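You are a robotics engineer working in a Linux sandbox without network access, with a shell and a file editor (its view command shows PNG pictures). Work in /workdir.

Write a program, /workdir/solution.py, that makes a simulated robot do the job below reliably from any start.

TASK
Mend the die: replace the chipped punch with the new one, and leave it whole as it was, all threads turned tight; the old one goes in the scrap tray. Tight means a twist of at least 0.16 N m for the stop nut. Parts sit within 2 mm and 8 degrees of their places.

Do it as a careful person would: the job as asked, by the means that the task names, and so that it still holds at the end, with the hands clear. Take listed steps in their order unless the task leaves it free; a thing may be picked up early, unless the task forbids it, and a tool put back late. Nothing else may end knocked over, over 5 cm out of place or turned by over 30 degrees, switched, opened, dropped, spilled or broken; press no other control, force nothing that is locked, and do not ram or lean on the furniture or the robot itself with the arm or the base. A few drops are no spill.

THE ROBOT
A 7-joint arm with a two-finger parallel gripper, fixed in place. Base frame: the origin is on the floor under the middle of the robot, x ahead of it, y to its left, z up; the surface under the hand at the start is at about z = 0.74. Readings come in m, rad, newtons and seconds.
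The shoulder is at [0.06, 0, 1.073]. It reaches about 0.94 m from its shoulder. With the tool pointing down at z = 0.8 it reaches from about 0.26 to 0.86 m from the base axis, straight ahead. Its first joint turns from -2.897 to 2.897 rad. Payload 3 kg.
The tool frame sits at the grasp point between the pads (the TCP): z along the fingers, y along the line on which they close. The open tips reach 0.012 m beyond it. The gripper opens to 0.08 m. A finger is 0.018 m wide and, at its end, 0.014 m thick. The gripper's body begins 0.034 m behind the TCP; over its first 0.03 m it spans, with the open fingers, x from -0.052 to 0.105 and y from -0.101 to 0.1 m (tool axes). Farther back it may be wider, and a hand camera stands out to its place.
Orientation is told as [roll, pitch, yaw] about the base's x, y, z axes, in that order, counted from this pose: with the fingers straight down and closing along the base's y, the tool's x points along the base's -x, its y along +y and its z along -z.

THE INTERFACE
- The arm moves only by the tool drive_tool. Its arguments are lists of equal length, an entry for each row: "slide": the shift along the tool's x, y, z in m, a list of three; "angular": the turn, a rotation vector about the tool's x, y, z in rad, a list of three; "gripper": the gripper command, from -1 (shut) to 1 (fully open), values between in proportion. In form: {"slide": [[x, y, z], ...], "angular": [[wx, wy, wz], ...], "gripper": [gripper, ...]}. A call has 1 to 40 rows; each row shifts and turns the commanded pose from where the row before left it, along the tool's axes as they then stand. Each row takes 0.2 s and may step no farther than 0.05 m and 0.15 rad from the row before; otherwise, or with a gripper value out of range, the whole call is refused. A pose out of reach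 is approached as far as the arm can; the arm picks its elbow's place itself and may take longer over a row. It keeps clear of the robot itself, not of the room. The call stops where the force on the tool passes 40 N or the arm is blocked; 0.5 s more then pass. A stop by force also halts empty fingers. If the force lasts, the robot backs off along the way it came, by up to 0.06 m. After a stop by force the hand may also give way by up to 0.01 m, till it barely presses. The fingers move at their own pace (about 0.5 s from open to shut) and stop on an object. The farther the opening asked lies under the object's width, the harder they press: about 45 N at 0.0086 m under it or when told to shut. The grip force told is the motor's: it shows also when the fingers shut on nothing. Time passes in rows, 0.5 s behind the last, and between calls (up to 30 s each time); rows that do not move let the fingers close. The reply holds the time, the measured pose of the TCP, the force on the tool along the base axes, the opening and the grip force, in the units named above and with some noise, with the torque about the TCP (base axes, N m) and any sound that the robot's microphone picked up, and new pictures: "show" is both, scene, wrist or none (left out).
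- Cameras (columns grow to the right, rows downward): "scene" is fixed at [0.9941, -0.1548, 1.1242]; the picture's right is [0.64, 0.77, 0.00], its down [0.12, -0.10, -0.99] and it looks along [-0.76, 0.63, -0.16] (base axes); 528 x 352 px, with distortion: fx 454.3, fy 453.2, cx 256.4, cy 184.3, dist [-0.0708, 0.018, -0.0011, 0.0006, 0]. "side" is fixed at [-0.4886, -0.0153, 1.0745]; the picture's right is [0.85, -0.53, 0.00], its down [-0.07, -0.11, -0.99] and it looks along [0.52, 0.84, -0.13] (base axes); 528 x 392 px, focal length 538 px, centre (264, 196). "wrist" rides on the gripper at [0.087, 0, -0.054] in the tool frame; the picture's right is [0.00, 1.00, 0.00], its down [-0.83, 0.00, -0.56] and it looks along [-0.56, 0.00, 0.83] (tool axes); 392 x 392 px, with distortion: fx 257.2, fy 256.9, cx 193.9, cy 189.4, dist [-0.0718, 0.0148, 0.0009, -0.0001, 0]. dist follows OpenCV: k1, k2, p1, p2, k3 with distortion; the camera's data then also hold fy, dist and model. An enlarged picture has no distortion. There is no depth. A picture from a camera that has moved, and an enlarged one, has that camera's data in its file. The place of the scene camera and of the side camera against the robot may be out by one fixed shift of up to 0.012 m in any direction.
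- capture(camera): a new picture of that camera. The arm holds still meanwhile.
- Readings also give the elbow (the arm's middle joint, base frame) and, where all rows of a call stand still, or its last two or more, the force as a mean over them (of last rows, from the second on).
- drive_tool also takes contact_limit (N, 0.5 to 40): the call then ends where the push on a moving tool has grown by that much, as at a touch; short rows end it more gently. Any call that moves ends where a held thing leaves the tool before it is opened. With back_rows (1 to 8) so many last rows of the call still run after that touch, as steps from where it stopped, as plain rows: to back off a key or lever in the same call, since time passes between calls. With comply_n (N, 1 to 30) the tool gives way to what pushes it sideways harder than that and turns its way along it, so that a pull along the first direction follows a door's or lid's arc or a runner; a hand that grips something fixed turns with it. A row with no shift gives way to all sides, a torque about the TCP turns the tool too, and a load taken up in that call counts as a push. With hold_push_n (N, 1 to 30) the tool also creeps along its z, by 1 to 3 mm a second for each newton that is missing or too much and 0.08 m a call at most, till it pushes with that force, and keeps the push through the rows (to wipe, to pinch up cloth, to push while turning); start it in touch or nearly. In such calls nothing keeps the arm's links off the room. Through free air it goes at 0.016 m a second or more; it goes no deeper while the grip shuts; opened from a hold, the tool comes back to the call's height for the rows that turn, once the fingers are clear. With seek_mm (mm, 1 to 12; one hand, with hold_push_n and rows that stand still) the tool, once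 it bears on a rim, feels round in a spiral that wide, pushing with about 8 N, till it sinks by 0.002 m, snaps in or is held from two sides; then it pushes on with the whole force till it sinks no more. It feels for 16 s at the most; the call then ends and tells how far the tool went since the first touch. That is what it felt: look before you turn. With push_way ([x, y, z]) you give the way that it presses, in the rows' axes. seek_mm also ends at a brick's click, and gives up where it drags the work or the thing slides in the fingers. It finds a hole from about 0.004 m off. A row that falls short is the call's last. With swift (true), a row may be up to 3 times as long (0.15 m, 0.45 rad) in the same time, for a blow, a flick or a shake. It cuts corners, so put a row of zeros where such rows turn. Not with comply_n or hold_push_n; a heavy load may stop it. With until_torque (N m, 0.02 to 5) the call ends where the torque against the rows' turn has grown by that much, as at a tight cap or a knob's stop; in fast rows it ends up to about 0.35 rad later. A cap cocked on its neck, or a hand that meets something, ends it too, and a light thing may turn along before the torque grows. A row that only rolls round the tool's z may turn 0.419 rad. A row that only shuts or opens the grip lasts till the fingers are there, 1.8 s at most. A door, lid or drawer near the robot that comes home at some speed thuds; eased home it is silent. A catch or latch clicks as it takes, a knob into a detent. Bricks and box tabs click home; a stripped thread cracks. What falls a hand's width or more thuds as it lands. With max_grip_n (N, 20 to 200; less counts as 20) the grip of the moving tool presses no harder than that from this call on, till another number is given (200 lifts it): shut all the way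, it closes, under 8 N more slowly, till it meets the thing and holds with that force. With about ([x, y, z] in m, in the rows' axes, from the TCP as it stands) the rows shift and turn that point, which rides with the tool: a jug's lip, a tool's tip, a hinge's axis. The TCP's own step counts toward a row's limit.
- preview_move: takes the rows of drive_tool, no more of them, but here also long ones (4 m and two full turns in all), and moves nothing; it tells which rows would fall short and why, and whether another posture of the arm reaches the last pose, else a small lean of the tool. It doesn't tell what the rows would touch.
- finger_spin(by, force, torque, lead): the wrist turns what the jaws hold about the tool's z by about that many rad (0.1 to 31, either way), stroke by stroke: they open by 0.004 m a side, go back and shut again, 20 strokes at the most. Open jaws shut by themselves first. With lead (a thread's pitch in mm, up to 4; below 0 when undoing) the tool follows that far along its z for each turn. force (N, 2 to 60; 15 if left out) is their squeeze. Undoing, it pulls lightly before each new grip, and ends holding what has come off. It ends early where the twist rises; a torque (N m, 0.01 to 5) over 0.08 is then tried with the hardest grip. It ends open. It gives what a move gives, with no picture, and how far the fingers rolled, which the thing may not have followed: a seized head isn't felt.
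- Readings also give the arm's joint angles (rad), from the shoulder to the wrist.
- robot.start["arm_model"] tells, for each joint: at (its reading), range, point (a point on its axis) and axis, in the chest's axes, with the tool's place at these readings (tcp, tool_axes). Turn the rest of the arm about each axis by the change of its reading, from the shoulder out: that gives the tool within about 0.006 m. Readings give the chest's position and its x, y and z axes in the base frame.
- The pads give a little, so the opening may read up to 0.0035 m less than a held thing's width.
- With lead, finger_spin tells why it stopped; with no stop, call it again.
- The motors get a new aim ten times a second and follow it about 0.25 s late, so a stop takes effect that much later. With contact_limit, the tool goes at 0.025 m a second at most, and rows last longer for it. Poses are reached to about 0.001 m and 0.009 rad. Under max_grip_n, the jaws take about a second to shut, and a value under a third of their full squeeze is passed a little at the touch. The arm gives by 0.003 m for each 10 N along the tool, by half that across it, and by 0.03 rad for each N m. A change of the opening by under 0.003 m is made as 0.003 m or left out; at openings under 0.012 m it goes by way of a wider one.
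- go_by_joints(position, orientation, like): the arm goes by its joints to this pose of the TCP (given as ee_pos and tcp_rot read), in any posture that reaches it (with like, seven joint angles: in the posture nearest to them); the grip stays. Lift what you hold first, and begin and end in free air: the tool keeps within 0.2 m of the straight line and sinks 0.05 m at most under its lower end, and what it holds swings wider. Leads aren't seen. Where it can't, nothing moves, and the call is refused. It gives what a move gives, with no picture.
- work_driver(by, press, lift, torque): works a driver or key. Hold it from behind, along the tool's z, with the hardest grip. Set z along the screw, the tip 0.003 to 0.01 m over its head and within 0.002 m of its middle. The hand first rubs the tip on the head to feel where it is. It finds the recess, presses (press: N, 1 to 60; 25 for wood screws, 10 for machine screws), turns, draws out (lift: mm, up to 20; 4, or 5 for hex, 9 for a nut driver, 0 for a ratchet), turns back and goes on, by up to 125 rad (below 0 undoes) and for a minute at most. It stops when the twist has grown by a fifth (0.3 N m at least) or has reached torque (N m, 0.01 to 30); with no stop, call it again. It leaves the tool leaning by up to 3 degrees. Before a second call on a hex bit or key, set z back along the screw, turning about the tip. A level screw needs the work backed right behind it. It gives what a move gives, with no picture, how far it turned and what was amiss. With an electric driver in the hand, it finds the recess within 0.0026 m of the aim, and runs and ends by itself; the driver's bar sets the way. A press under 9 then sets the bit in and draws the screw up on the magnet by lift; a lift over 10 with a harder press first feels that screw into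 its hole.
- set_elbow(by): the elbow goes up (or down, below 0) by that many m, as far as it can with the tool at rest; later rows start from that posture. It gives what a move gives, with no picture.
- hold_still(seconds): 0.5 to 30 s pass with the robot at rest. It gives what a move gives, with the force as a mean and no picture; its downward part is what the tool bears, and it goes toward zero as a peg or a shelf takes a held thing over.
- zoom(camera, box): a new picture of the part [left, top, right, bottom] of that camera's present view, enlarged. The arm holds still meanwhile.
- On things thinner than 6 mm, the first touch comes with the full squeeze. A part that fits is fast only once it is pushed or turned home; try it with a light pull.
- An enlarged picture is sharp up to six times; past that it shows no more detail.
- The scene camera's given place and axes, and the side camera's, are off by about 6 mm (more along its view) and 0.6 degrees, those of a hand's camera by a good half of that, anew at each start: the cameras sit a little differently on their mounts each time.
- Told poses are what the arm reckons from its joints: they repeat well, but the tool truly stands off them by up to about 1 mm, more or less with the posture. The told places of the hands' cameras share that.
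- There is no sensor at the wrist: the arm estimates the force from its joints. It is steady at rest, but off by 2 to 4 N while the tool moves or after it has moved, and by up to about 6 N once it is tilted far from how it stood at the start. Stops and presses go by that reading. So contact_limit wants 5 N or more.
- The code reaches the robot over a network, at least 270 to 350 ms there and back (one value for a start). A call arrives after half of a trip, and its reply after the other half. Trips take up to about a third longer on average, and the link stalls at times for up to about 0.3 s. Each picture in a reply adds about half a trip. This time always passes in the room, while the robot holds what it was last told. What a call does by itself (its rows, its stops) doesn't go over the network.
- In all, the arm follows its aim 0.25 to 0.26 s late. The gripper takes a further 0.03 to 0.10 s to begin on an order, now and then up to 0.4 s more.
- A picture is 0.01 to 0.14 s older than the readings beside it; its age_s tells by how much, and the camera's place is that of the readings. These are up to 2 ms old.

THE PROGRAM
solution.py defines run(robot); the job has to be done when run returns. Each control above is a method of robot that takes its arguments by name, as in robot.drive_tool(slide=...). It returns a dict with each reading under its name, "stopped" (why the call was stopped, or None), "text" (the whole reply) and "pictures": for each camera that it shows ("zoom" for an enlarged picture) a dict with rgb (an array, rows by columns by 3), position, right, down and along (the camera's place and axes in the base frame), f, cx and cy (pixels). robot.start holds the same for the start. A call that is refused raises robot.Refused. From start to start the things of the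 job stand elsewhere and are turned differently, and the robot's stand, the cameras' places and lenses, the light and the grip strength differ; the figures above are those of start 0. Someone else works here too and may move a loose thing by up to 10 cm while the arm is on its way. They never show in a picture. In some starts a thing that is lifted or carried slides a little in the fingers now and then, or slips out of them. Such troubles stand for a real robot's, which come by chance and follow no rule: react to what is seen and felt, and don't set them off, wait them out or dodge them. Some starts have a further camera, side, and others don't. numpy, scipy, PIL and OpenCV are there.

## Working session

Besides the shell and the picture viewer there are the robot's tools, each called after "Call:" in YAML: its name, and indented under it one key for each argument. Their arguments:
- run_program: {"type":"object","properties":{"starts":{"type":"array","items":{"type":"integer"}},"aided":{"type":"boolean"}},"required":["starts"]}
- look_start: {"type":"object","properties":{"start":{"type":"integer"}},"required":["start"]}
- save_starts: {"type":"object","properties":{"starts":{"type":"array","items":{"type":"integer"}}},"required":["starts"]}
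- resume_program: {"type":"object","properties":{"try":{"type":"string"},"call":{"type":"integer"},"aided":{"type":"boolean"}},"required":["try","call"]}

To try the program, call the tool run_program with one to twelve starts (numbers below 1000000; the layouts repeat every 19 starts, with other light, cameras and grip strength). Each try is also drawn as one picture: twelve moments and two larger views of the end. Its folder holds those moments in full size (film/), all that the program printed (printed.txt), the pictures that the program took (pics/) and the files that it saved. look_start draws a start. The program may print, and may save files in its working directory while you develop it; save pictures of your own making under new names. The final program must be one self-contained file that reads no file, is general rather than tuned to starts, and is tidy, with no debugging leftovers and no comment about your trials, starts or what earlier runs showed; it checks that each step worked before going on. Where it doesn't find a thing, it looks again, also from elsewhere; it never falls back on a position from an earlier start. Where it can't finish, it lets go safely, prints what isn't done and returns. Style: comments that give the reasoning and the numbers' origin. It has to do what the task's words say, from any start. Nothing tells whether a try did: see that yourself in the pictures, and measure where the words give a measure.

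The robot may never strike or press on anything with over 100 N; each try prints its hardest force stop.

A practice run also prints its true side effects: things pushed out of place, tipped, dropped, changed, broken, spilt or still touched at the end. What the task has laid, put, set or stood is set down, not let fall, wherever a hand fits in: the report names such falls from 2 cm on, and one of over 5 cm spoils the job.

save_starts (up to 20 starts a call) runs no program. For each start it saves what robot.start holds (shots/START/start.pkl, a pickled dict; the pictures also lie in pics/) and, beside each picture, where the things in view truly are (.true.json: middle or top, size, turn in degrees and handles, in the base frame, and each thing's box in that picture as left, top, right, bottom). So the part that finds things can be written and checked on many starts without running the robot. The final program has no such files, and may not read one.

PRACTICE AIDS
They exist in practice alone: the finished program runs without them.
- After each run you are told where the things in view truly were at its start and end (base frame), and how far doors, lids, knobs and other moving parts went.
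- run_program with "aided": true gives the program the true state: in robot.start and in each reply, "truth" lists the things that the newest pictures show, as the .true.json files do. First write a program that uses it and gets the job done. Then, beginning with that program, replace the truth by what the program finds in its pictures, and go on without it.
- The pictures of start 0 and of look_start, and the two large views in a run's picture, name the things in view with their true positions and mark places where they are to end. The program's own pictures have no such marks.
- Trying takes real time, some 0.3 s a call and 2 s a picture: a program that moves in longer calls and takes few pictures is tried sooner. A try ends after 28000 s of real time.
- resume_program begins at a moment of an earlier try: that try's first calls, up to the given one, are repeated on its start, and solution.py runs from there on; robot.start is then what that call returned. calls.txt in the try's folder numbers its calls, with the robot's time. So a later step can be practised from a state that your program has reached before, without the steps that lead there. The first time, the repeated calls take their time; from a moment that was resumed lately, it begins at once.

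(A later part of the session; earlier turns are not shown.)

View /workdir/pics/m_scene1.png

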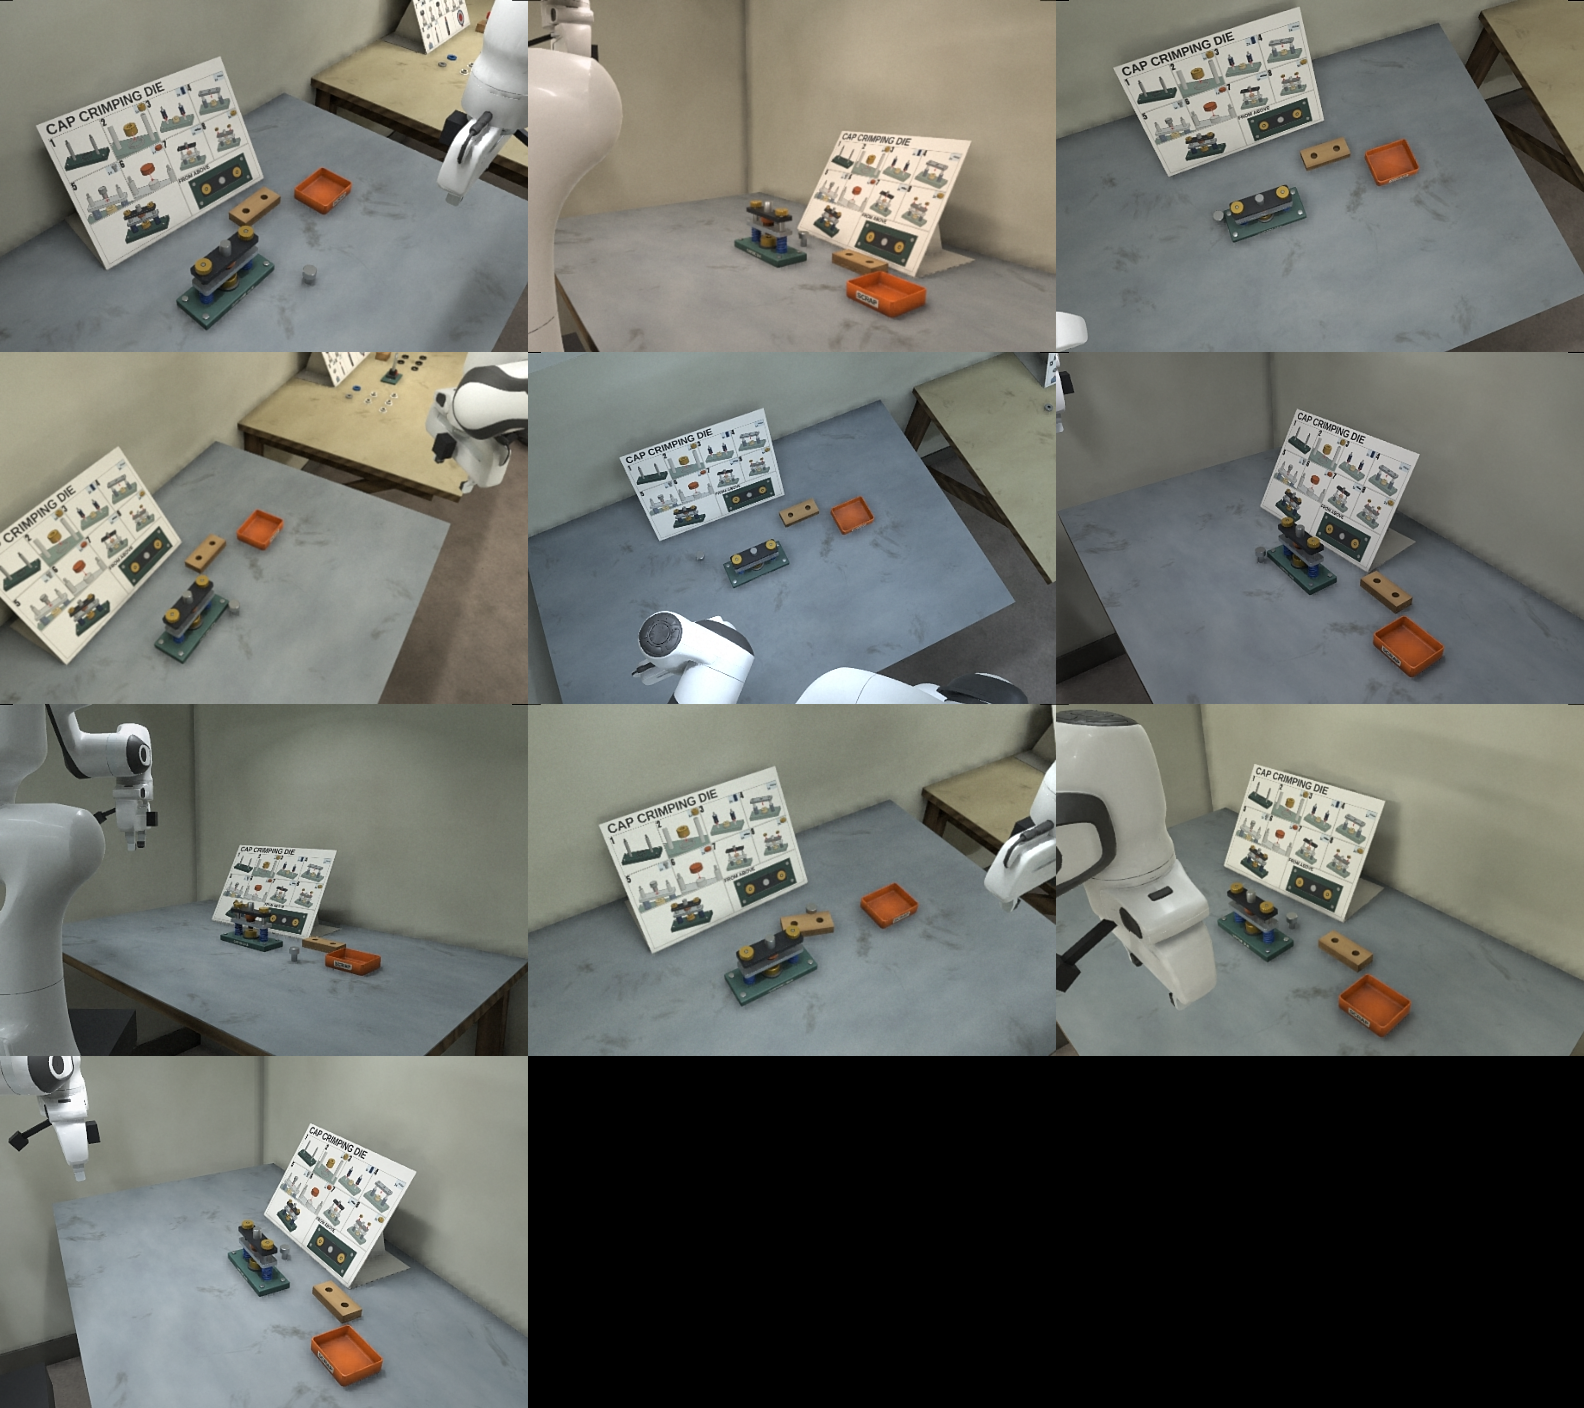

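```bash
cd /workdir; python3 - <<'E'
import json
for s in [4,5]:
    for c in ['scene','side','wrist']:
        print(s,c)
        for x in json.load(open(f'shots/{s}/pics/000_{c}.true.json'))['things']:
            if x['name'] in ('punch','die scrap') or c=='scene': print('  ',x)
E
cat > solution.py <<'E'
import numpy as np, cv2
from scipy.spatial.transform import Rotation as Rot
from PIL import Image
R0=np.diag([-1.,1,-1])
def Rof(r): return Rot.from_euler('xyz',r['tcp_rot']).as_matrix()@R0
def proj(p,X):
    d=np.array(X)-p['position']
    z=d@p['along']
    return p['cx']+p['f']*(d@p['right'])/z, p['cy']+p['f']*(d@p['down'])/z
def run(robot):
    st=robot.start
    print([m for m in dir(robot) if not m.startswith('_')])
    T={t['name']:t for t in st['truth']}
    print(st['truth'])
    c=np.array(T['shank plate']['centre']); c[2]=0.805
    for cam in ['scene','side']:
        p=st['pictures'][cam]
        u,v=proj(p,c)
        r=robot.zoom(camera=cam,box=[int(u-60),int(v-45),int(u+60),int(v+45)])
        print(r.keys(), {k:(v if k!='rgb' else v.shape) for k,v in r['pictures']['zoom'].items()}, r['text'])
    r=robot.zoom(camera='scene',box=[30,50,270,270])
    r=robot.zoom(camera='scene',box=[40,100,160,200])
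    r=robot.zoom(camera='scene',box=[130,60,250,160])
    r=robot.zoom(camera='scene',box=[70,160,190,260])
    r=robot.zoom(camera='scene',box=[150,120,270,220])
E
```

```text
4 scene
   {'name': 'die ring', 'centre': [0.609, 0.46, 0.769], 'size': [0.036, 0.036, 0.022], 'yaw': -90.0, 'tilt': 0, 'foot_top_z': [0.758, 0.78], 'box': [211, 177, 223, 186]}
   {'name': 'die spring', 'centre': [0.609, 0.512, 0.778], 'size': [0.025, 0.025, 0.04], 'yaw': -90.0, 'tilt': 0, 'foot_top_z': [0.758, 0.798], 'box': [202, 171, 211, 179]}
   {'name': 'die spring', 'centre': [0.609, 0.408, 0.778], 'size': [0.025, 0.025, 0.04], 'yaw': -90.0, 'tilt': 0, 'foot_top_z': [0.758, 0.798], 'box': [224, 183, 233, 195]}
   {'name': 'punch plate', 'centre': [0.61, 0.46, 0.803], 'size': [0.136, 0.04, 0.01], 'yaw': -90.0, 'tilt': 0, 'foot_top_z': [0.798, 0.808], 'box': [198, 161, 236, 186]}
   {'name': 'punch', 'centre': [0.724, 0.26, 0.751], 'size': [0.026, 0.025, 0.036], 'yaw': -76.0, 'tilt': 77, 'foot_top_z': [0.73, 0.773], 'box': [288, 192, 298, 206]}
   {'name': 'backing pad', 'centre': [0.61, 0.46, 0.824], 'size': [0.034, 0.034, 0.012], 'yaw': -90.0, 'tilt': 0, 'foot_top_z': [0.818, 0.83]}
   {'name': 'shank plate', 'centre': [0.61, 0.46, 0.847], 'size': [0.136, 0.04, 0.034], 'yaw': -90.0, 'tilt': 0, 'foot_top_z': [0.83, 0.863], 'box': [197, 152, 236, 177]}
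   {'name': 'stop nut', 'centre': [0.609, 0.512, 0.847], 'size': [0.028, 0.028, 0.013], 'yaw': -90.0, 'tilt': 0, 'foot_top_z': [0.841, 0.854], 'box': [199, 148, 209, 156]}
   {'name': 'stop nut', 'centre': [0.609, 0.408, 0.847], 'size': [0.028, 0.028, 0.013], 'yaw': -90.0, 'tilt': 0, 'foot_top_z': [0.841, 0.854], 'box': [222, 162, 232, 171]}
   {'name': 'chipped punch', 'centre': [0.61, 0.46, 0.804], 'size': [0.026, 0.025, 0.036], 'yaw': -90.0, 'tilt': 0, 'foot_top_z': [0.786, 0.822]}
   {'name': 'die scrap', 'top': [0.629, 0.125, 0.744], 'size': [0.104, 0.084], 'yaw': -90.0}
   {'name': 'punch stand', 'centre': [0.66, 0.263, 0.751], 'size': [0.116, 0.05, 0.022], 'yaw': -75.0, 'tilt': 0, 'foot_top_z': [0.74, 0.762], 'box': [254, 195, 299, 224]}
   {'name': 'scrap tray', 'centre': [0.629, 0.125, 0.755], 'size': [0.11, 0.09, 0.03], 'yaw': -90.0, 'tilt': 0, 'foot_top_z': [0.74, 0.77], 'box': [280, 217, 332, 261]}
4 side
   {'name': 'punch', 'centre': [0.724, 0.26, 0.751], 'size': [0.026, 0.025, 0.036], 'yaw': -76.0, 'tilt': 77, 'foot_top_z': [0.73, 0.773], 'box': [263, 241, 281, 256]}
   {'name': 'die scrap', 'top': [0.629, 0.125, 0.744], 'size': [0.104, 0.084], 'yaw': -90.0}
4 wrist
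   {'name': 'punch', 'centre': [0.724, 0.26, 0.751], 'size': [0.026, 0.025, 0.036], 'yaw': -76.0, 'tilt': 77, 'foot_top_z': [0.73, 0.773], 'box': [203, 181, 219, 200]}
   {'name': 'die scrap', 'top': [0.629, 0.125, 0.744], 'size': [0.104, 0.084], 'yaw': -90.0}
5 scene
   {'name': 'die ring', 'centre': [0.659, 0.41, 0.769], 'size': [0.036, 0.036, 0.022], 'yaw': -90.0, 'tilt': 0, 'foot_top_z': [0.758, 0.78], 'box': [254, 219, 267, 227]}
   {'name': 'die spring', 'centre': [0.659, 0.462, 0.778], 'size': [0.025, 0.025, 0.04], 'yaw': -90.0, 'tilt': 0, 'foot_top_z': [0.758, 0.798], 'box': [246, 213, 255, 225]}
   {'name': 'die spring', 'centre': [0.659, 0.358, 0.778], 'size': [0.025, 0.025, 0.04], 'yaw': -90.0, 'tilt': 0, 'foot_top_z': [0.758, 0.798], 'box': [267, 219, 275, 233]}
   {'name': 'punch plate', 'centre': [0.659, 0.41, 0.803], 'size': [0.136, 0.04, 0.01], 'yaw': -90.0, 'tilt': 0, 'foot_top_z': [0.798, 0.808], 'box': [243, 206, 280, 220]}
   {'name': 'punch', 'centre': [0.711, 0.365, 0.758], 'size': [0.026, 0.025, 0.036], 'yaw': -63.0, 'tilt': 0, 'foot_top_z': [0.74, 0.776], 'box': [280, 220, 288, 230]}
   {'name': 'backing pad', 'centre': [0.659, 0.41, 0.824], 'size': [0.034, 0.034, 0.012], 'yaw': -90.0, 'tilt': 0, 'foot_top_z': [0.818, 0.83], 'box': [255, 205, 266, 209]}
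   {'name': 'shank plate', 'centre': [0.659, 0.41, 0.847], 'size': [0.136, 0.04, 0.034], 'yaw': -90.0, 'tilt': 0, 'foot_top_z': [0.83, 0.863], 'box': [242, 192, 280, 208]}
   {'name': 'stop nut', 'centre': [0.659, 0.462, 0.847], 'size': [0.028, 0.028, 0.013], 'yaw': -90.0, 'tilt': 0, 'foot_top_z': [0.841, 0.854], 'box': [245, 192, 255, 198]}
   {'name': 'stop nut', 'centre': [0.659, 0.358, 0.847], 'size': [0.028, 0.028, 0.013], 'yaw': -90.0, 'tilt': 0, 'foot_top_z': [0.841, 0.854], 'box': [266, 197, 276, 204]}
   {'name': 'chipped punch', 'centre': [0.659, 0.41, 0.804], 'size': [0.026, 0.025, 0.036], 'yaw': -90.0, 'tilt': 0, 'foot_top_z': [0.786, 0.822], 'box': [256, 208, 265, 219]}
   {'name': 'die scrap', 'top': [0.641, 0.242, 0.744], 'size': [0.104, 0.084], 'yaw': -14.0}
   {'name': 'scrap tray', 'centre': [0.641, 0.242, 0.755], 'size': [0.11, 0.09, 0.03], 'yaw': -14.0, 'tilt': 0, 'foot_top_z': [0.74, 0.77], 'box': [268, 232, 319, 257]}
5 side
   {'name': 'punch', 'centre': [0.711, 0.365, 0.758], 'size': [0.026, 0.025, 0.036], 'yaw': -63.0, 'tilt': 0, 'foot_top_z': [0.74, 0.776]}
   {'name': 'die scrap', 'top': [0.641, 0.242, 0.744], 'size': [0.104, 0.084], 'yaw': -14.0}
5 wrist
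   {'name': 'punch', 'centre': [0.711, 0.365, 0.758], 'size': [0.026, 0.025, 0.036], 'yaw': -63.0, 'tilt': 0, 'foot_top_z': [0.74, 0.776], 'box': [360, 246, 377, 262]}
   {'name': 'die scrap', 'top': [0.641, 0.242, 0.744], 'size': [0.104, 0.084], 'yaw': -14.0}
```

Call:
run_program:
  starts: [9]
  aided: true

```text
start 9: the program ran to its end; ended at 3 s after 7 calls; force stops 0; side effects: none; picture: runs/002_start9/film.png
truly, at the start (base frame, m): die ring middle [0.759, 0.31, 0.769], turned -90.0 degrees; die spring middle [0.759, 0.362, 0.778], turned -90.0 degrees; die spring middle [0.759, 0.258, 0.778], turned -90.0 degrees; punch plate middle [0.76, 0.31, 0.803], turned -90.0 degrees; punch middle [0.654, 0.196, 0.758], turned 157.0 degrees; backing pad middle [0.76, 0.31, 0.824], turned -90.0 degrees; shank plate middle [0.76, 0.31, 0.847], turned -90.0 degrees; stop nut middle [0.76, 0.362, 0.847], turned -90.0 degrees; stop nut middle [0.76, 0.258, 0.847], turned -90.0 degrees; chipped punch middle [0.76, 0.31, 0.804], turned -90.0 degrees; die scrap top [0.779, -0.025, 0.744], turned -90.0 degrees
truly, at the end (base frame, m): die ring middle [0.759, 0.31, 0.769], turned -90.0 degrees; die spring middle [0.759, 0.362, 0.778], turned -90.0 degrees; die spring middle [0.759, 0.258, 0.778], turned -90.0 degrees; punch plate middle [0.76, 0.31, 0.803], turned -90.0 degrees; punch middle [0.654, 0.196, 0.758], turned 157.0 degrees; backing pad middle [0.76, 0.31, 0.824], turned -90.0 degrees; shank plate middle [0.76, 0.31, 0.847], turned -90.0 degrees; stop nut middle [0.76, 0.362, 0.847], turned -90.0 degrees; stop nut middle [0.76, 0.258, 0.847], turned -90.0 degrees; chipped punch middle [0.76, 0.31, 0.804], turned -90.0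 degrees; die scrap top [0.779, -0.025, 0.744], turned -90.0 degrees
['Refused', 'start']
[{'name': 'die ring', 'centre': [0.759, 0.31, 0.769], 'size': [0.036, 0.036, 0.022], 'yaw': -90.0, 'tilt': 0, 'foot_top_z': [0.758, 0.78]}, {'name': 'die spring', 'centre': [0.759, 0.362, 0.778], 'size': [0.025, 0.025, 0.04], 'yaw': -90.0, 'tilt': 0, 'foot_top_z': [0.758, 0.798]}, {'name': 'die spring', 'centre': [0.759, 0.258, 0.778], 'size': [0.025, 0.025, 0.04], 'yaw': -90.0, 'tilt': 0, 'foot_top_z': [0.758, 0.798]}, {'name': 'punch plate', 'centre': [0.76, 0.31, 0.803], 'size': [0.136, 0.04, 0.01], 'yaw': -90.0, 'tilt': 0, 'foot_top_z': [0.798, 0.808]}, {'name': 'punch', 'centre': [0.654, 0.196, 0.758], 'size': [0.026, 0.025, 0.036], 'yaw': 157.0, 'tilt': 0, 'foot_top_z': [0.74, 0.776]}, {'name': 'backing pad', 'centre': [0.76, 0.31, 0.824], 'size': [0.034, 0.034, 0.012], 'yaw': -90.0, 'tilt': 0, 'foot_top_z': [0.818, 0.83]}, {'name': 'shank plate', 'centre': [0.76, 0.31, 0.847], 'size': [0.136, 0.04, 0.034], 'yaw': -90.0, 'tilt': 0, 'foot_top_z': [0.83, 0.863]}, {'name': 'stop nut', 'centre': [0.76, 0.362, 0.847], 'size': [0.028, 0.028, 0.013], 'yaw': -90.0, 'tilt': 0, 'foot_top_z': [0.841, 0.854]}, {'name': 'stop nut', 'centre': [0.76, 0.258, 0.847], 'size': [0.028, 0.028, 0.013], 'yaw': -90.0, 'tilt': 0, 'foot_top_z': [0.841, 0.854]}, {'name': 'chipped punch', 'centre': [0.76, 0.31, 0.804], 'size': [0.026, 0.025, 0.036], 'yaw': -90.0, 'tilt': 0, 'foot_top_z': [0.786, 0.822]}, {'name': 'die scrap', 'top': [0.779, -0.025, 0.744], 'size': [0.104, 0.084], 'yaw': -90.0}]
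dict_keys(['stopped', 'text', '3.88 times; it has an f, cx and cy of its own', 'truth', 'pictures']) {'position': array([0.3735, 0.6777, 1.4547]), 'right': array([-0.7498, -0.6617,  0.    ]), 'down': array([-0.4289,  0.486 , -0.7615]), 'along': array([ 0.5039, -0.571 , -0.6481]), 'f': 1761.0, 'cx': 367.4, 'cy': -142.8, 'age_s': 0.057, 'rgb': (354, 528, 3)} 3.88 times; it has an f, cx and cy of its own
dict_keys(['stopped', 'text', '4.36 times; it has an f, cx and cy of its own', 'truth', 'pictures']) {'position': array([-0.157 , -0.5581,  1.1583]), 'right': array([ 0.6447, -0.7644,  0.    ]), 'down': array([-0.1672, -0.141 , -0.9758]), 'along': array([ 0.7459,  0.6291, -0.2188]), 'f': 2345.5, 'cx': 394.7, 'cy': 74.0, 'age_s': 0.088, 'rgb': (392, 528, 3)} 4.36 times; it has an f, cx and cy of its own
```

```bash
cd /workdir; ls -R runs/002_start9 | head -60; cat runs/002_start9/calls.txt; python3 -c "
from PIL import Image
import glob
fs=sorted(glob.glob('runs/002_start9/pics/*zoom*.png'))
print(fs)
M=Image.new('RGB',(528*3,400*3))
for i,f in enumerate(fs): M.paste(Image.open(f),((i%3)*528,(i//3)*400))
M.save('pics/a.png')"
```

```text
runs/002_start9:
calls.txt
film
film.png
pics
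printed.txt
solution.py

runs/002_start9/film:
00_0s.png
01_0s.png
02_0s.png
03_0s.png
04_0s.png
05_0s.png
06_3s.png
07_3s.png
08_3s.png
09_3s.png
10_3s.png
11_3s.png

runs/002_start9/pics:
000_scene.json
000_scene.png
000_side.json
000_side.png
000_wrist.json
000_wrist.png
001_zoom.json
001_zoom.png
002_zoom.json
002_zoom.png
003_zoom.json
003_zoom.png
004_zoom.json
004_zoom.png
005_zoom.json
005_zoom.png
006_zoom.json
006_zoom.png
007_zoom.json
007_zoom.png
1 0.2 s zoom
2 0.7 s zoom
3 1.1 s zoom
4 1.6 s zoom
5 2.1 s zoom
6 2.5 s zoom
7 3.0 s zoom
['runs/002_start9/pics/001_zoom.png', 'runs/002_start9/pics/002_zoom.png', 'runs/002_start9/pics/003_zoom.png', 'runs/002_start9/pics/004_zoom.png', 'runs/002_start9/pics/005_zoom.png', 'runs/002_start9/pics/006_zoom.png', 'runs/002_start9/pics/007_zoom.png']
```

View /workdir/pics/a.png

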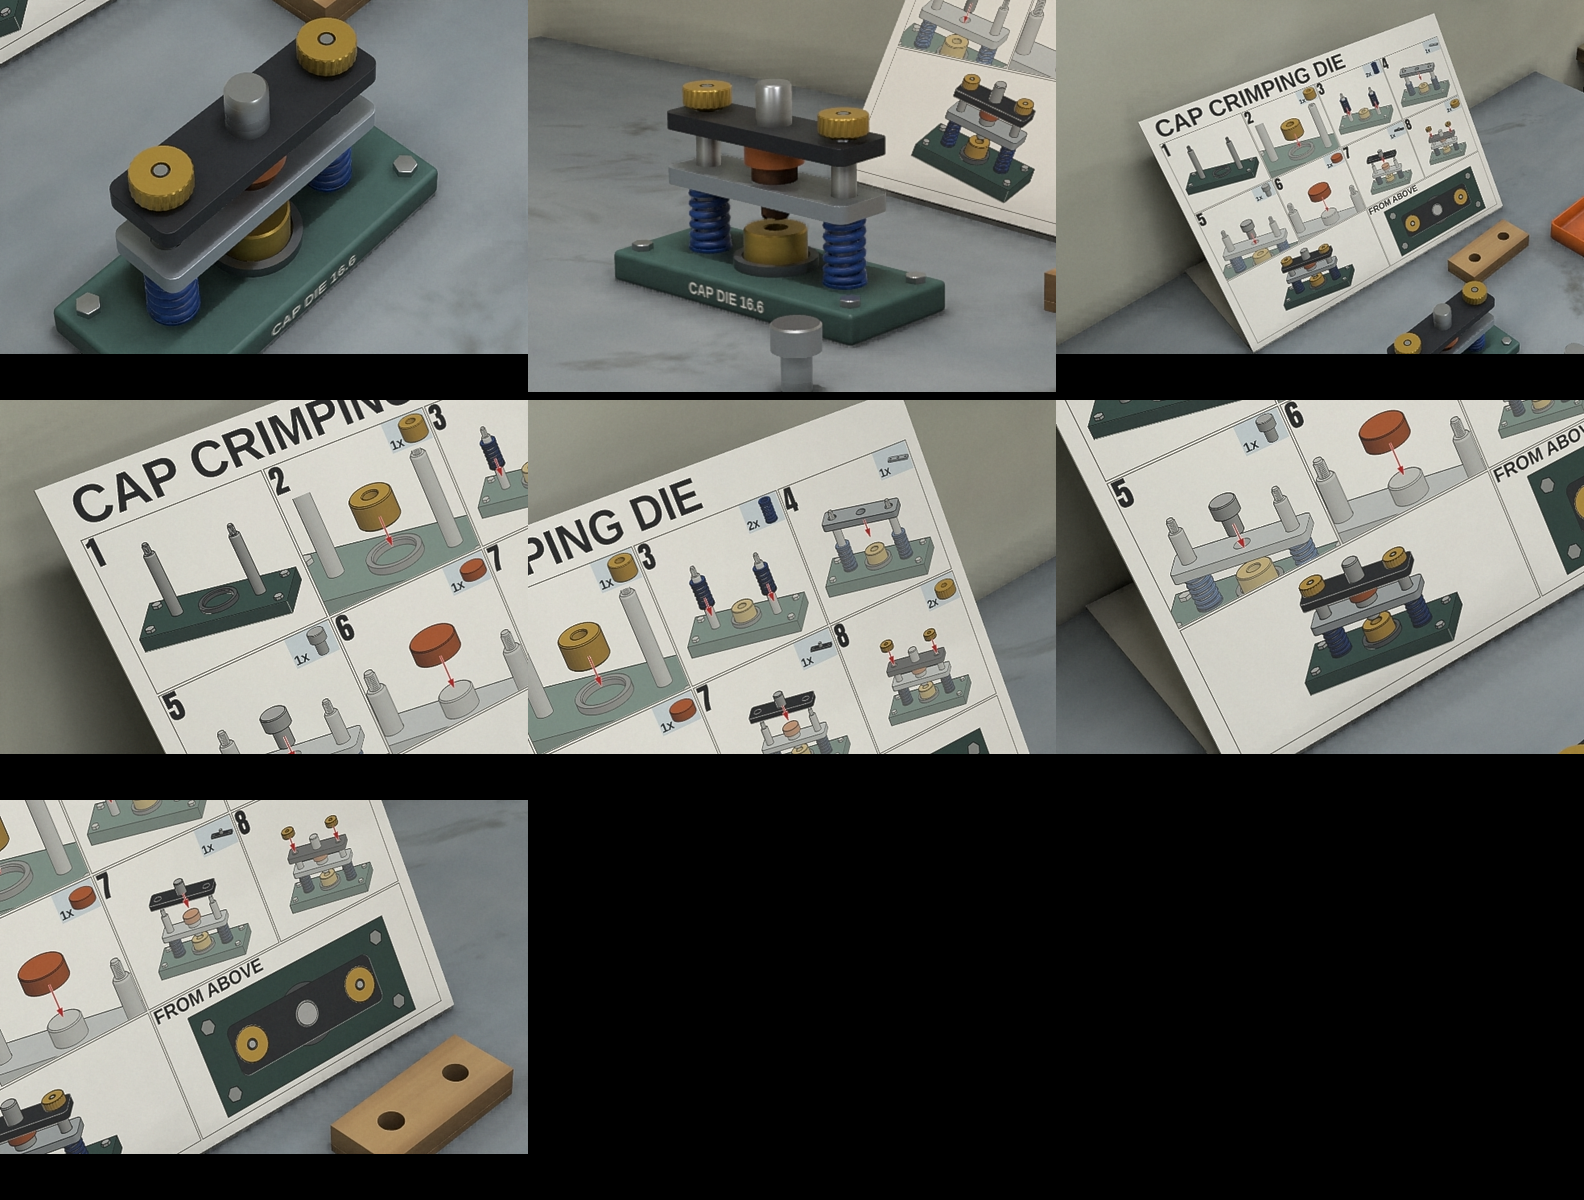

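```bash
cd /workdir; mkdir -p dev; cat > dev/lib0.py <<'E'
import numpy as np, cv2, pickle
from scipy.spatial.transform import Rotation as Rot
R0=np.diag([-1.,1,-1])
def Rz(a): return Rot.from_rotvec([0,0,a]).as_matrix()
def Ry(a): return Rot.from_rotvec([0,a,0]).as_matrix()
def down(yaw,lean=0.): return Rz(yaw)@R0@Ry(lean)
def proj(p,X):
    d=np.array(X)-p['position']
    z=d@p['along']
    return p['cx']+p['f']*(d@p['right'])/z, p['cy']+p['f']*(d@p['down'])/z
class Arm:
    def __init__(s,robot):
        s.robot=robot; s.g=robot.start['grip_width']/0.04-1; s.take(robot.start); s.T=robot.start.get('truth'); s.log=[]
    def take(s,r):
        if 'ee_pos' in r:
            s.r=r; s.p=np.array(r['ee_pos']); s.R=Rot.from_euler('xyz',r['tcp_rot']).as_matrix()@R0
        if r.get('truth'): s.T=r['truth']
        return r
    def say(s,tag):
        r=s.r
        print(tag,'t',r['clock'],'p',r['ee_pos'],'rot',r['tcp_rot'],'F',r['ft_force'],'M',r['torque'],'w',r['grip_width'],r['finger_force'],'stop',r['stopped'], {k:v for k,v in r.items() if k not in ('clock','ee_pos','tcp_rot','ft_force','torque','grip_width','finger_force','stopped','text','truth','pictures','elbow','joint angles','chest position','chest axes')})
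    def go(s,p,R=None,step=0.04,astep=0.13,w=None,tail=1,**kw):
        if w is not None: s.g=w/0.04-1
        R=s.R if R is None else R
        p=np.array(p,float)
        rv=Rot.from_matrix(s.R.T@R).as_rotvec()
        n=max(1,int(np.ceil(max(np.linalg.norm(p-s.p)/step,np.linalg.norm(rv)/astep))))
        n=min(n,40-tail)
        d=(p-s.p)/n; Rc=s.R; sl=[];an=[]
        for i in range(n):
            sl.append((Rc.T@d).tolist()); an.append((rv/n).tolist()); Rc=Rc@Rot.from_rotvec(rv/n).as_matrix()
        for i in range(tail): sl.append([0,0,0]); an.append([0,0,0])
        return s.take(s.robot.drive_tool(slide=sl,angular=an,gripper=[float(s.g)]*len(sl),**kw))
    def grip(s,w,n=2,**kw):
        s.g=max(-1,w/0.04-1)
        return s.take(s.robot.drive_tool(slide=[[0,0,0]]*n,angular=[[0,0,0]]*n,gripper=[float(s.g)]*n,**kw))
    def zoom(s,X,rad,cam='wrist',tag=''):
        if cam=='wrist':
            p=dict(position=s.p+s.R@[0.087,0,-0.054],right=s.R@[0,1,0],down=s.R@[-.8266,0,-.5628],along=s.R@[-.5628,0,.8266],f=257,cx=194,cy=190); W,H=392,392
        else:
            p=s.robot.start['pictures'][cam]; H,W=p['rgb'].shape[:2]
        u,v=proj(p,X); h=min(rad*p['f']/np.linalg.norm(np.array(X)-p['position']),min(W,H)/2)
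        u=np.clip(u,h,W-h); v=np.clip(v,h,H-h)
        r=s.take(s.robot.zoom(camera=cam,box=[int(u-h),int(v-h),int(u+h),int(v+h)]))
        s.log.append(dict(tag=tag,pic=r['pictures']['zoom'],p=s.p,R=s.R,truth=r.get('truth'),w=s.r['grip_width']))
        return r['pictures']['zoom']
    def cap(s,cam='wrist',tag=''):
        r=s.take(s.robot.capture(camera=cam))
        s.log.append(dict(tag=tag,pic=r['pictures'][cam],p=s.p,R=s.R,truth=r.get('truth'),w=s.r['grip_width']))
        return r['pictures'][cam]
    def save(s,name='log.pkl'): pickle.dump(s.log,open(name,'wb'))
    def true(s,name): return [t for t in s.T if t['name']==name]
E
cat > dev/e1.py <<'E'
def run(robot):
    a=Arm(robot)
    sp=a.true('shank plate')[0]; c=np.array(sp['centre']); yaw=np.radians(sp['yaw'])+np.pi/2
    a.go([c[0]-0.05,c[1],1.02],down(yaw)); a.say('hi'); a.cap()
    a.go([c[0],c[1],0.92],down(yaw)); a.say('over'); p=a.cap(); print({k:v for k,v in p.items() if k!='rgb'})
    a.zoom([c[0],c[1],0.84],0.08)
    a.zoom([c[0],c[1]+0.052,0.85],0.025)
    a.zoom(a.p+a.R@[0,0.04,0],0.025)
    a.zoom(a.p,0.04,'side')
    a.zoom(a.p,0.04,'scene')
    a.grip(0.03); a.say('grip'); a.zoom(a.p,0.04)
    a.go([c[0]-0.09,c[1],0.86],down(yaw,-0.6),w=0.08); a.say('lean'); a.cap(); a.zoom([c[0],c[1],0.82],0.08); a.zoom([c[0],c[1]+0.052,0.84],0.03)
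    a.save()
E
cat > dev/mont.py <<'E'
import sys,glob,os
from PIL import Image,ImageDraw
def mont(fs,out,cols=4,size=392):
    rows=(len(fs)+cols-1)//cols
    M=Image.new('RGB',(size*cols,size*rows))
    for i,f in enumerate(fs):
        im=Image.open(f).convert('RGB'); im.thumbnail((size,size)); ImageDraw.Draw(im).text((2,2),os.path.basename(f)[:-4],fill=(255,255,0)); M.paste(im,((i%cols)*size,(i//cols)*size))
    M.save(out)
if __name__=='__main__':
    run=sorted(glob.glob('runs/'+sys.argv[1]+'*'))[-1]
    fs=[f for f in sorted(glob.glob(run+'/pics/*.png')) if not os.path.basename(f).startswith('000')]
    if len(sys.argv)>2 and sys.argv[2]!='all':
        sel=eval('list('+sys.argv[2]+')'); fs=[f for f in fs if int(os.path.basename(f).split('_')[0]) in sel]
    cols=int(sys.argv[3]) if len(sys.argv)>3 else 4; size=int(sys.argv[4]) if len(sys.argv)>4 else 392
    mont(fs,'pics/a.png',cols,size); print(run,len(fs))
E
cat dev/lib0.py dev/e1.py > solution.py
```

```text
(no output)
```

Call:
run_program:
  starts: [1]
  aided: true

```text
start 1: the program crashed; ended at 0 s after 1 calls; force stops 0; side effects: none; picture: runs/003_start1/film.png
truly, at the start (base frame, m): die ring middle [0.659, 0.21, 0.769], turned -90.0 degrees; die spring middle [0.659, 0.262, 0.778], turned -90.0 degrees; die spring middle [0.659, 0.158, 0.778], turned -90.0 degrees; punch plate middle [0.66, 0.21, 0.803], turned -90.0 degrees; punch middle [0.752, 0.316, 0.758], turned 132.0 degrees; backing pad middle [0.66, 0.21, 0.824], turned -90.0 degrees; shank plate middle [0.66, 0.21, 0.847], turned -90.0 degrees; stop nut middle [0.659, 0.262, 0.847], turned -90.0 degrees; stop nut middle [0.66, 0.158, 0.847], turned -90.0 degrees; chipped punch middle [0.66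, 0.21, 0.804], turned -90.0 degrees; die scrap top [0.679, -0.125, 0.744], turned -90.0 degrees
truly, at the end (base frame, m): die ring middle [0.659, 0.21, 0.769], turned -90.0 degrees; die spring middle [0.659, 0.262, 0.778], turned -90.0 degrees; die spring middle [0.659, 0.158, 0.778], turned -90.0 degrees; punch plate middle [0.66, 0.21, 0.803], turned -90.0 degrees; punch middle [0.752, 0.316, 0.758], turned 132.0 degrees; backing pad middle [0.66, 0.21, 0.824], turned -90.0 degrees; shank plate middle [0.66, 0.21, 0.847], turned -90.0 degrees; stop nut middle [0.659, 0.262, 0.847], turned -90.0 degrees; stop nut middle [0.66, 0.158, 0.847], turned -90.0 degrees; chipped punch middle [0.66, 0.21, 0.804], turned -90.0 degrees; die scrap top [0.679, -0.125, 0.744], turned -90.0 degrees
Traceback (most recent call last):
  File "solution.py", line 56, in run
    a.go([c[0]-0.05,c[1],1.02],down(yaw)); a.say('hi'); a.cap()
    ~~~~^^^^^^^^^^^^^^^^^^^^^^^^^^^^^^^^^
  File "solution.py", line 33, in go
    return s.take(s.robot.drive_tool(slide=sl,angular=an,gripper=[float(s.g)]*len(sl),**kw))
                  ~~~~~~~~~~~~~~~~~~^^^^^^^^^^^^^^^^^^^^^^^^^^^^^^^^^^^^^^^^^^^^^^^^^^^^^^^
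Refused: 1.0025 is not a number from -1 to 1
```

```bash
cd /workdir; ls runs; python3 dev/mont.py 003
```

```text
002_start9
003_start1Traceback (most recent call last):
    fh = fp.fileno()
         ^^^^^^^^^
AttributeError: '_idat' object has no attribute 'fileno'

During handling of the above exception, another exception occurred:

Traceback (most recent call last):
  File "/workdir/dev/mont.py", line 15, in <module>
    mont(fs,'pics/a.png',cols,size); print(run,len(fs))
    ~~~~^^^^^^^^^^^^^^^^^^^^^^^^^^^
  File "/workdir/dev/mont.py", line 8, in mont
    M.save(out)
    ~~~~~~^^^^^
ValueError: cannot write empty image
```

View /workdir/pics/a.png

```bash
cd /workdir; sed -i "s#s.g=robot.start\['grip_width'\]/0.04-1#s.g=min(1.,robot.start['grip_width']/0.04-1)#" dev/lib0.py; cat dev/lib0.py dev/e1.py > solution.py; grep -n "min(1" solution.py | head -2
```

```text
13:        s.robot=robot; s.g=min(1.,robot.start['grip_width']/0.04-1); s.take(robot.start); s.T=robot.start.get('truth'); s.log=[]
```

Call:
run_program:
  starts: [1]
  aided: true

```text
start 1: the program ran to its end; ended at 14 s after 15 calls; force stops 0; side effects: none; picture: runs/004_start1/film.png
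truly, at the start (base frame, m): die ring middle [0.659, 0.21, 0.769], turned -90.0 degrees; die spring middle [0.659, 0.262, 0.778], turned -90.0 degrees; die spring middle [0.659, 0.158, 0.778], turned -90.0 degrees; punch plate middle [0.66, 0.21, 0.803], turned -90.0 degrees; punch middle [0.752, 0.316, 0.758], turned 132.0 degrees; backing pad middle [0.66, 0.21, 0.824], turned -90.0 degrees; shank plate middle [0.66, 0.21, 0.847], turned -90.0 degrees; stop nut middle [0.659, 0.262, 0.847], turned -90.0 degrees; stop nut middle [0.66, 0.158, 0.847], turned -90.0 degrees; chipped punch middle [0.66, 0.21, 0.804], turned -90.0 degrees; die scrap top [0.679, -0.125, 0.744], turned -90.0 degrees
truly, at the end (base frame, m): die ring middle [0.659, 0.21, 0.769], turned -90.0 degrees; die spring middle [0.659, 0.262, 0.778], turned -90.0 degrees; die spring middle [0.659, 0.158, 0.778], turned -90.0 degrees; punch plate middle [0.66, 0.21, 0.803], turned -90.0 degrees; punch middle [0.752, 0.316, 0.758], turned 132.0 degrees; backing pad middle [0.66, 0.21, 0.824], turned -90.0 degrees; shank plate middle [0.66, 0.21, 0.847], turned -90.0 degrees; stop nut middle [0.659, 0.262, 0.847], turned -90.0 degrees; stop nut middle [0.66, 0.158, 0.847], turned -90.0 degrees; chipped punch middle [0.66, 0.21, 0.804], turned -90.0 degrees; die scrap top [0.679, -0.125, 0.744], turned -90.0 degrees; punch stand middle [0.76, 0.02, 0.751], turned -90.0 degrees; die leaflet middle [0.915, 0.192, 0.873], turned -88.0 degrees; scrap tray middle [0.679, -0.125, 0.755], turned -90.0 degrees
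hi t 3.1 p [0.6106, 0.2102, 1.0206] rot [0.0, 0.001, 0.0] F [1.8, -1.8, 1.1] M [0.13, 0.06, -0.18] w 0.0801 0.1 stop None {"joints allow a turn about the tool's z of": [1.745, -4.014]}
over t 5.3 p [0.6593, 0.2104, 0.9197] rot [0.0, 0.001, 0.0] F [1.1, -2.5, 0.7] M [0.37, 0.09, -0.17] w 0.0801 0.0 stop None {"joints allow a turn about the tool's z of": [2.269, -4.538]}
{'position': array([0.5721, 0.2095, 0.9746]), 'right': array([ 0.0013,  1.    , -0.0014]), 'down': array([ 8.271e-01, -3.000e-04,  5.621e-01]), 'along': array([ 0.5621, -0.0018, -0.8271]), 'f': 257.2, 'cx': 193.9, 'cy': 189.4, 'fy': 256.9, 'dist': array([-0.0718,  0.0148,  0.0009, -0.0001,  0.    ]), 'model': 'radial', 'age_s': 0.029}
grip t 10.0 p [0.6592, 0.2105, 0.9199] rot [0.0, 0.0, 0.0] F [1.2, -2.6, 0.7] M [0.37, 0.1, -0.17] w 0.0299 0.0 stop None {'mean force': [1.22, -2.61, 0.76], "joints allow a turn about the tool's z of": [2.269, -4.538]}
lean t 12.5 p [0.5706, 0.2097, 0.8598] rot [0.003, -0.604, -0.002] F [2.0, -2.4, 1.0] M [0.09, 0.01, -0.11] w 0.0798 0.1 stop None {"joints allow a turn about the tool's z of": [2.967, -5.76]}
```

```bash
cd /workdir; python3 dev/mont.py 0
```

```text
runs/004_start1 11
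```

View /workdir/pics/a.png

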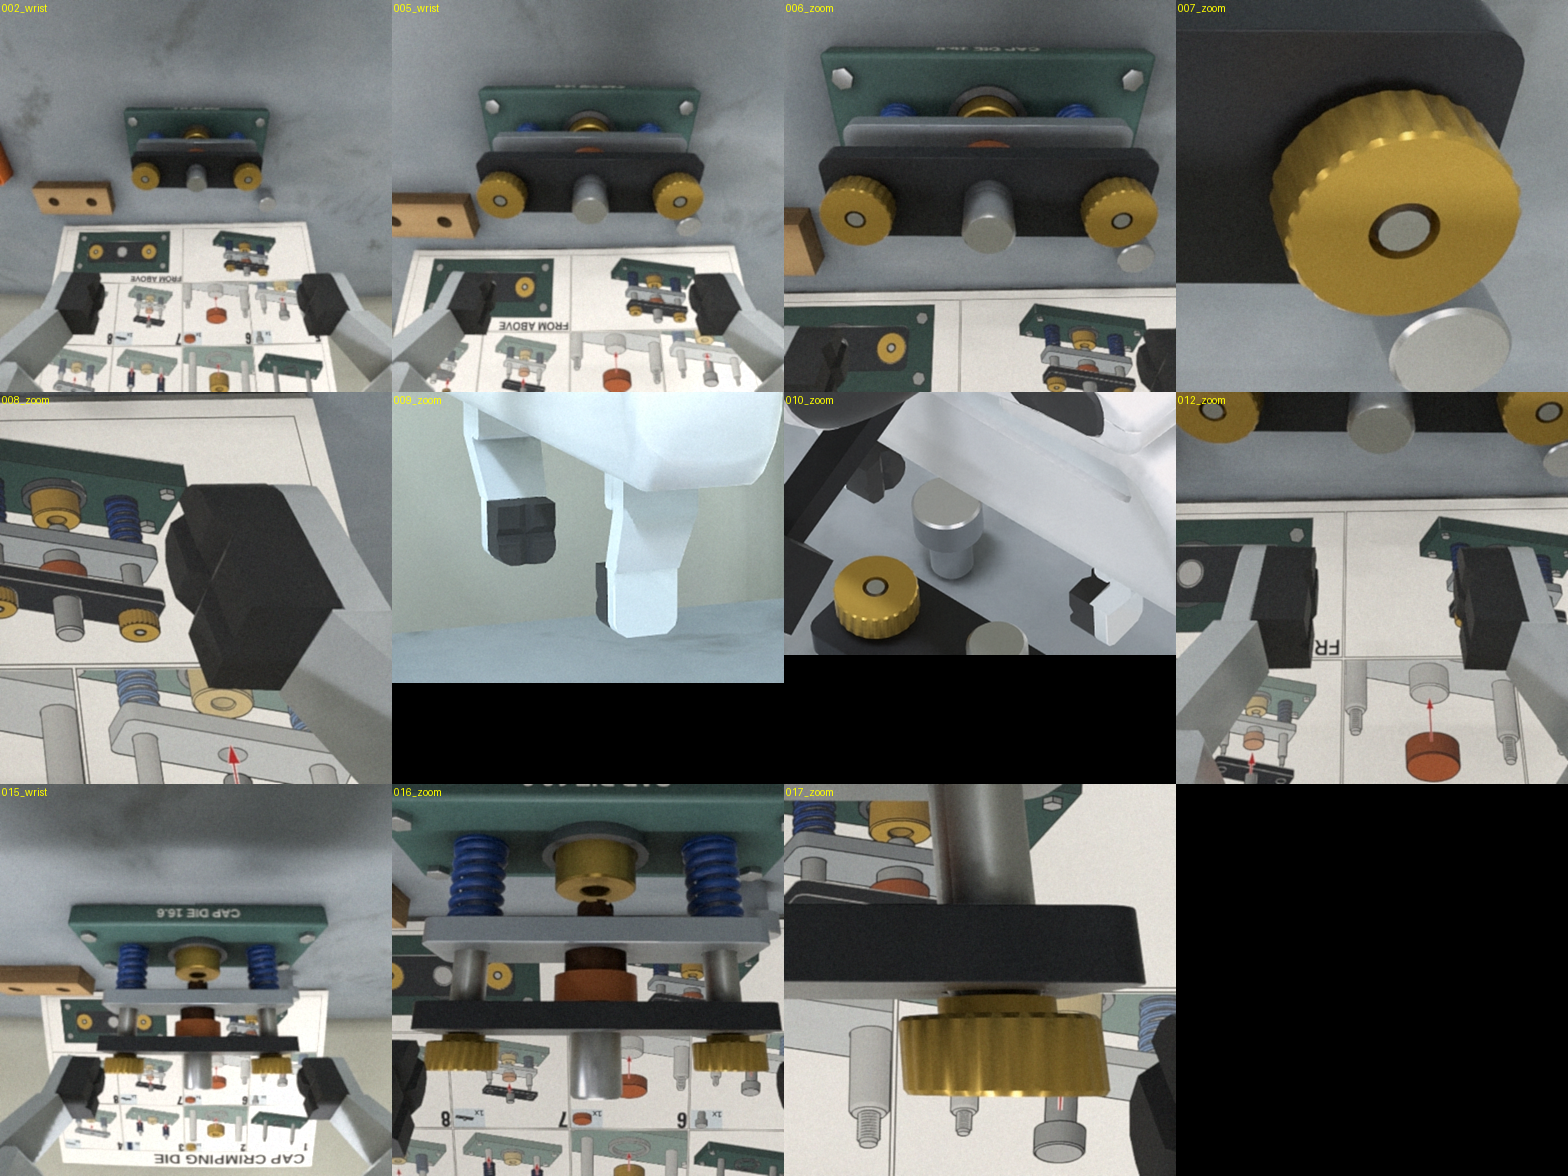

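```bash
cd /workdir; cat > dev/e2.py <<'E'
def run(robot):
    a=Arm(robot)
    sp=a.true('shank plate')[0]; c=np.array(sp['centre']); yaw=np.radians(sp['yaw'])+np.pi/2
    n=np.array(a.true('stop nut')[0]['centre'])
    a.go([n[0],n[1],0.93],down(yaw),w=0.045); a.say('hi')
    a.go([n[0],n[1],0.8545],down(yaw),step=0.02); a.say('at'); a.zoom(a.p,0.04)
    a.grip(0.0,max_grip_n=20); a.say('grip');a.zoom(a.p,0.04)
    for i in range(5):
        r=a.take(robot.finger_spin(by=-12.56,force=15,torque=1.0,lead=-1.25)); a.say('spin'); print(r['text'][-300:] if i==0 else '')
        a.zoom(a.p,0.04); print(a.true('stop nut')[0])
        if a.r['grip_width']<0.031: break
    a.save()
E
cat dev/lib0.py dev/e2.py > solution.py
```

```text
(no output)
```

Call:
run_program:
  starts: [1]
  aided: true

```text
start 1: the program ran to its end; ended at 226 s after 13 calls; force stops 0; side effects: die nut0 is still touched; picture: runs/005_start1/film.png
truly, at the start (base frame, m): die ring middle [0.659, 0.21, 0.769], turned -90.0 degrees; die spring middle [0.659, 0.262, 0.778], turned -90.0 degrees; die spring middle [0.659, 0.158, 0.778], turned -90.0 degrees; punch plate middle [0.66, 0.21, 0.803], turned -90.0 degrees; punch middle [0.752, 0.316, 0.758], turned 132.0 degrees; backing pad middle [0.66, 0.21, 0.824], turned -90.0 degrees; shank plate middle [0.66, 0.21, 0.847], turned -90.0 degrees; stop nut middle [0.659, 0.262, 0.847], turned -90.0 degrees; stop nut middle [0.66, 0.158, 0.847], turned -90.0 degrees; chipped punch middle [0.66, 0.21, 0.804], turned -90.0 degrees; die scrap top [0.679, -0.125, 0.744], turned -90.0 degrees
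truly, at the end (base frame, m): die ring middle [0.659, 0.21, 0.769], turned -90.0 degrees; die spring middle [0.659, 0.262, 0.778], turned -90.0 degrees; die spring middle [0.659, 0.158, 0.778], turned -90.0 degrees; punch plate middle [0.66, 0.21, 0.803], turned -90.0 degrees; punch middle [0.752, 0.316, 0.758], turned 132.0 degrees; shank plate middle [0.66, 0.21, 0.847], turned -90.0 degrees; stop nut middle [0.66, 0.261, 0.86], turned 71.0 degrees; stop nut middle [0.66, 0.158, 0.847], turned -90.0 degrees; chipped punch middle [0.66, 0.21, 0.804], turned -90.0 degrees; die scrap top [0.679, -0.125, 0.744], turned -90.0 degrees; die leaflet middle [0.915, 0.192, 0.873], turned -88.0 degrees; punch stand middle [0.76, 0.02, 0.751], turned -90.0 degrees; scrap tray middle [0.679, -0.125, 0.755], turned -90.0 degrees
hi t 3.3 p [0.6587, 0.2612, 0.9299] rot [0.0, 0.001, 0.0] F [2.2, -1.2, 1.2] M [0.07, -0.01, -0.05] w 0.045 0.1 stop None {"joints allow a turn about the tool's z of": [2.094, -4.538]}
at t 5.2 p [0.6595, 0.2622, 0.855] rot [0.0, 0.0, 0.0] F [1.8, -2.6, 0.8] M [0.45, 0.22, -0.07] w 0.045 0.0 stop None {"joints allow a turn about the tool's z of": [2.094, -4.538]}
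grip t 7.9 p [0.6594, 0.2618, 0.8551] rot [-0.002, 0.0, -0.002] F [2.9, -4.3, 1.2] M [0.35, 0.21, -0.14] w 0.0276 17.8 stop None {'mean force': [2.05, -3.33, 1.08], "joints allow a turn about the tool's z of": [2.094, -4.538]}
spin t 70.1 p [0.6604, 0.2617, 0.8587] rot [-0.007, 0.007, 3.128] F [0.4, -1.5, 0.8] M [0.18, 0.11, -0.25] w 0.0432 0.1 stop None {'mean force': [0.4, -1.56, 0.78], 'fingers rolled': -12.566, 'strokes': 7}
torque: [0.18, 0.11, -0.25]
grip_width: 0.0432
finger_force: 0.1
joint angles: [-0.059, 0.663, 0.52, 1.792, -0.44, 0.792, -2.447]
elbow: [0.3129, 0.026, 1.2779]
chest position: [0.0001, 0.0001, 1.0728]
chest axes: [[1.0, 0.0, 0.0], [0.0, 1.0, 0.0], [0.0, 0.0, 1.0]]
fingers rolled: -12.566
strokes: 7
{'name': 'stop nut', 'centre': [0.66, 0.262, 0.849], 'size': [0.028, 0.028, 0.013], 'yaw': 9.0, 'tilt': 0, 'foot_top_z': [0.842, 0.855]}
spin t 131.6 p [0.6593, 0.2619, 0.8617] rot [-0.014, 0.01, 3.128] F [2.8, -2.4, 1.0] M [0.21, 0.23, -0.19] w 0.0421 0.1 stop None {'mean force': [2.79, -2.53, 1.03], 'fingers rolled': -12.566, 'strokes': 5}

{'name': 'stop nut', 'centre': [0.659, 0.262, 0.851], 'size': [0.028, 0.028, 0.013], 'yaw': 11.0, 'tilt': 0, 'foot_top_z': [0.845, 0.858]}
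spin t 192.9 p [0.6594, 0.2616, 0.8651] rot [-0.017, 0.0, 3.128] F [1.6, -1.4, 0.2] M [0.12, 0.16, -0.11] w 0.0421 0.1 stop None {'mean force': [1.59, -1.44, 0.15], 'fingers rolled': -12.566, 'strokes': 5}

{'name': 'stop nut', 'centre': [0.66, 0.262, 0.854], 'size': [0.028, 0.028, 0.013], 'yaw': 11.0, 'tilt': 0, 'foot_top_z': [0.847, 0.86]}
spin t 225.6 p [0.6599, 0.2609, 0.8712] rot [-0.012, 0.016, -2.108] F [1.5, -1.3, 0.1] M [0.19, 0.22, -0.13] w 0.027 17.5 stop it has come off its thread and is still held {'fingers rolled': -7.33, 'strokes': 3}

{'name': 'stop nut', 'centre': [0.66, 0.261, 0.86], 'size': [0.028, 0.028, 0.013], 'yaw': 71.0, 'tilt': 1, 'foot_top_z': [0.853, 0.867]}
```

```bash
cd /workdir; python3 dev/mont.py 0
```

```text
runs/005_start1 6
```

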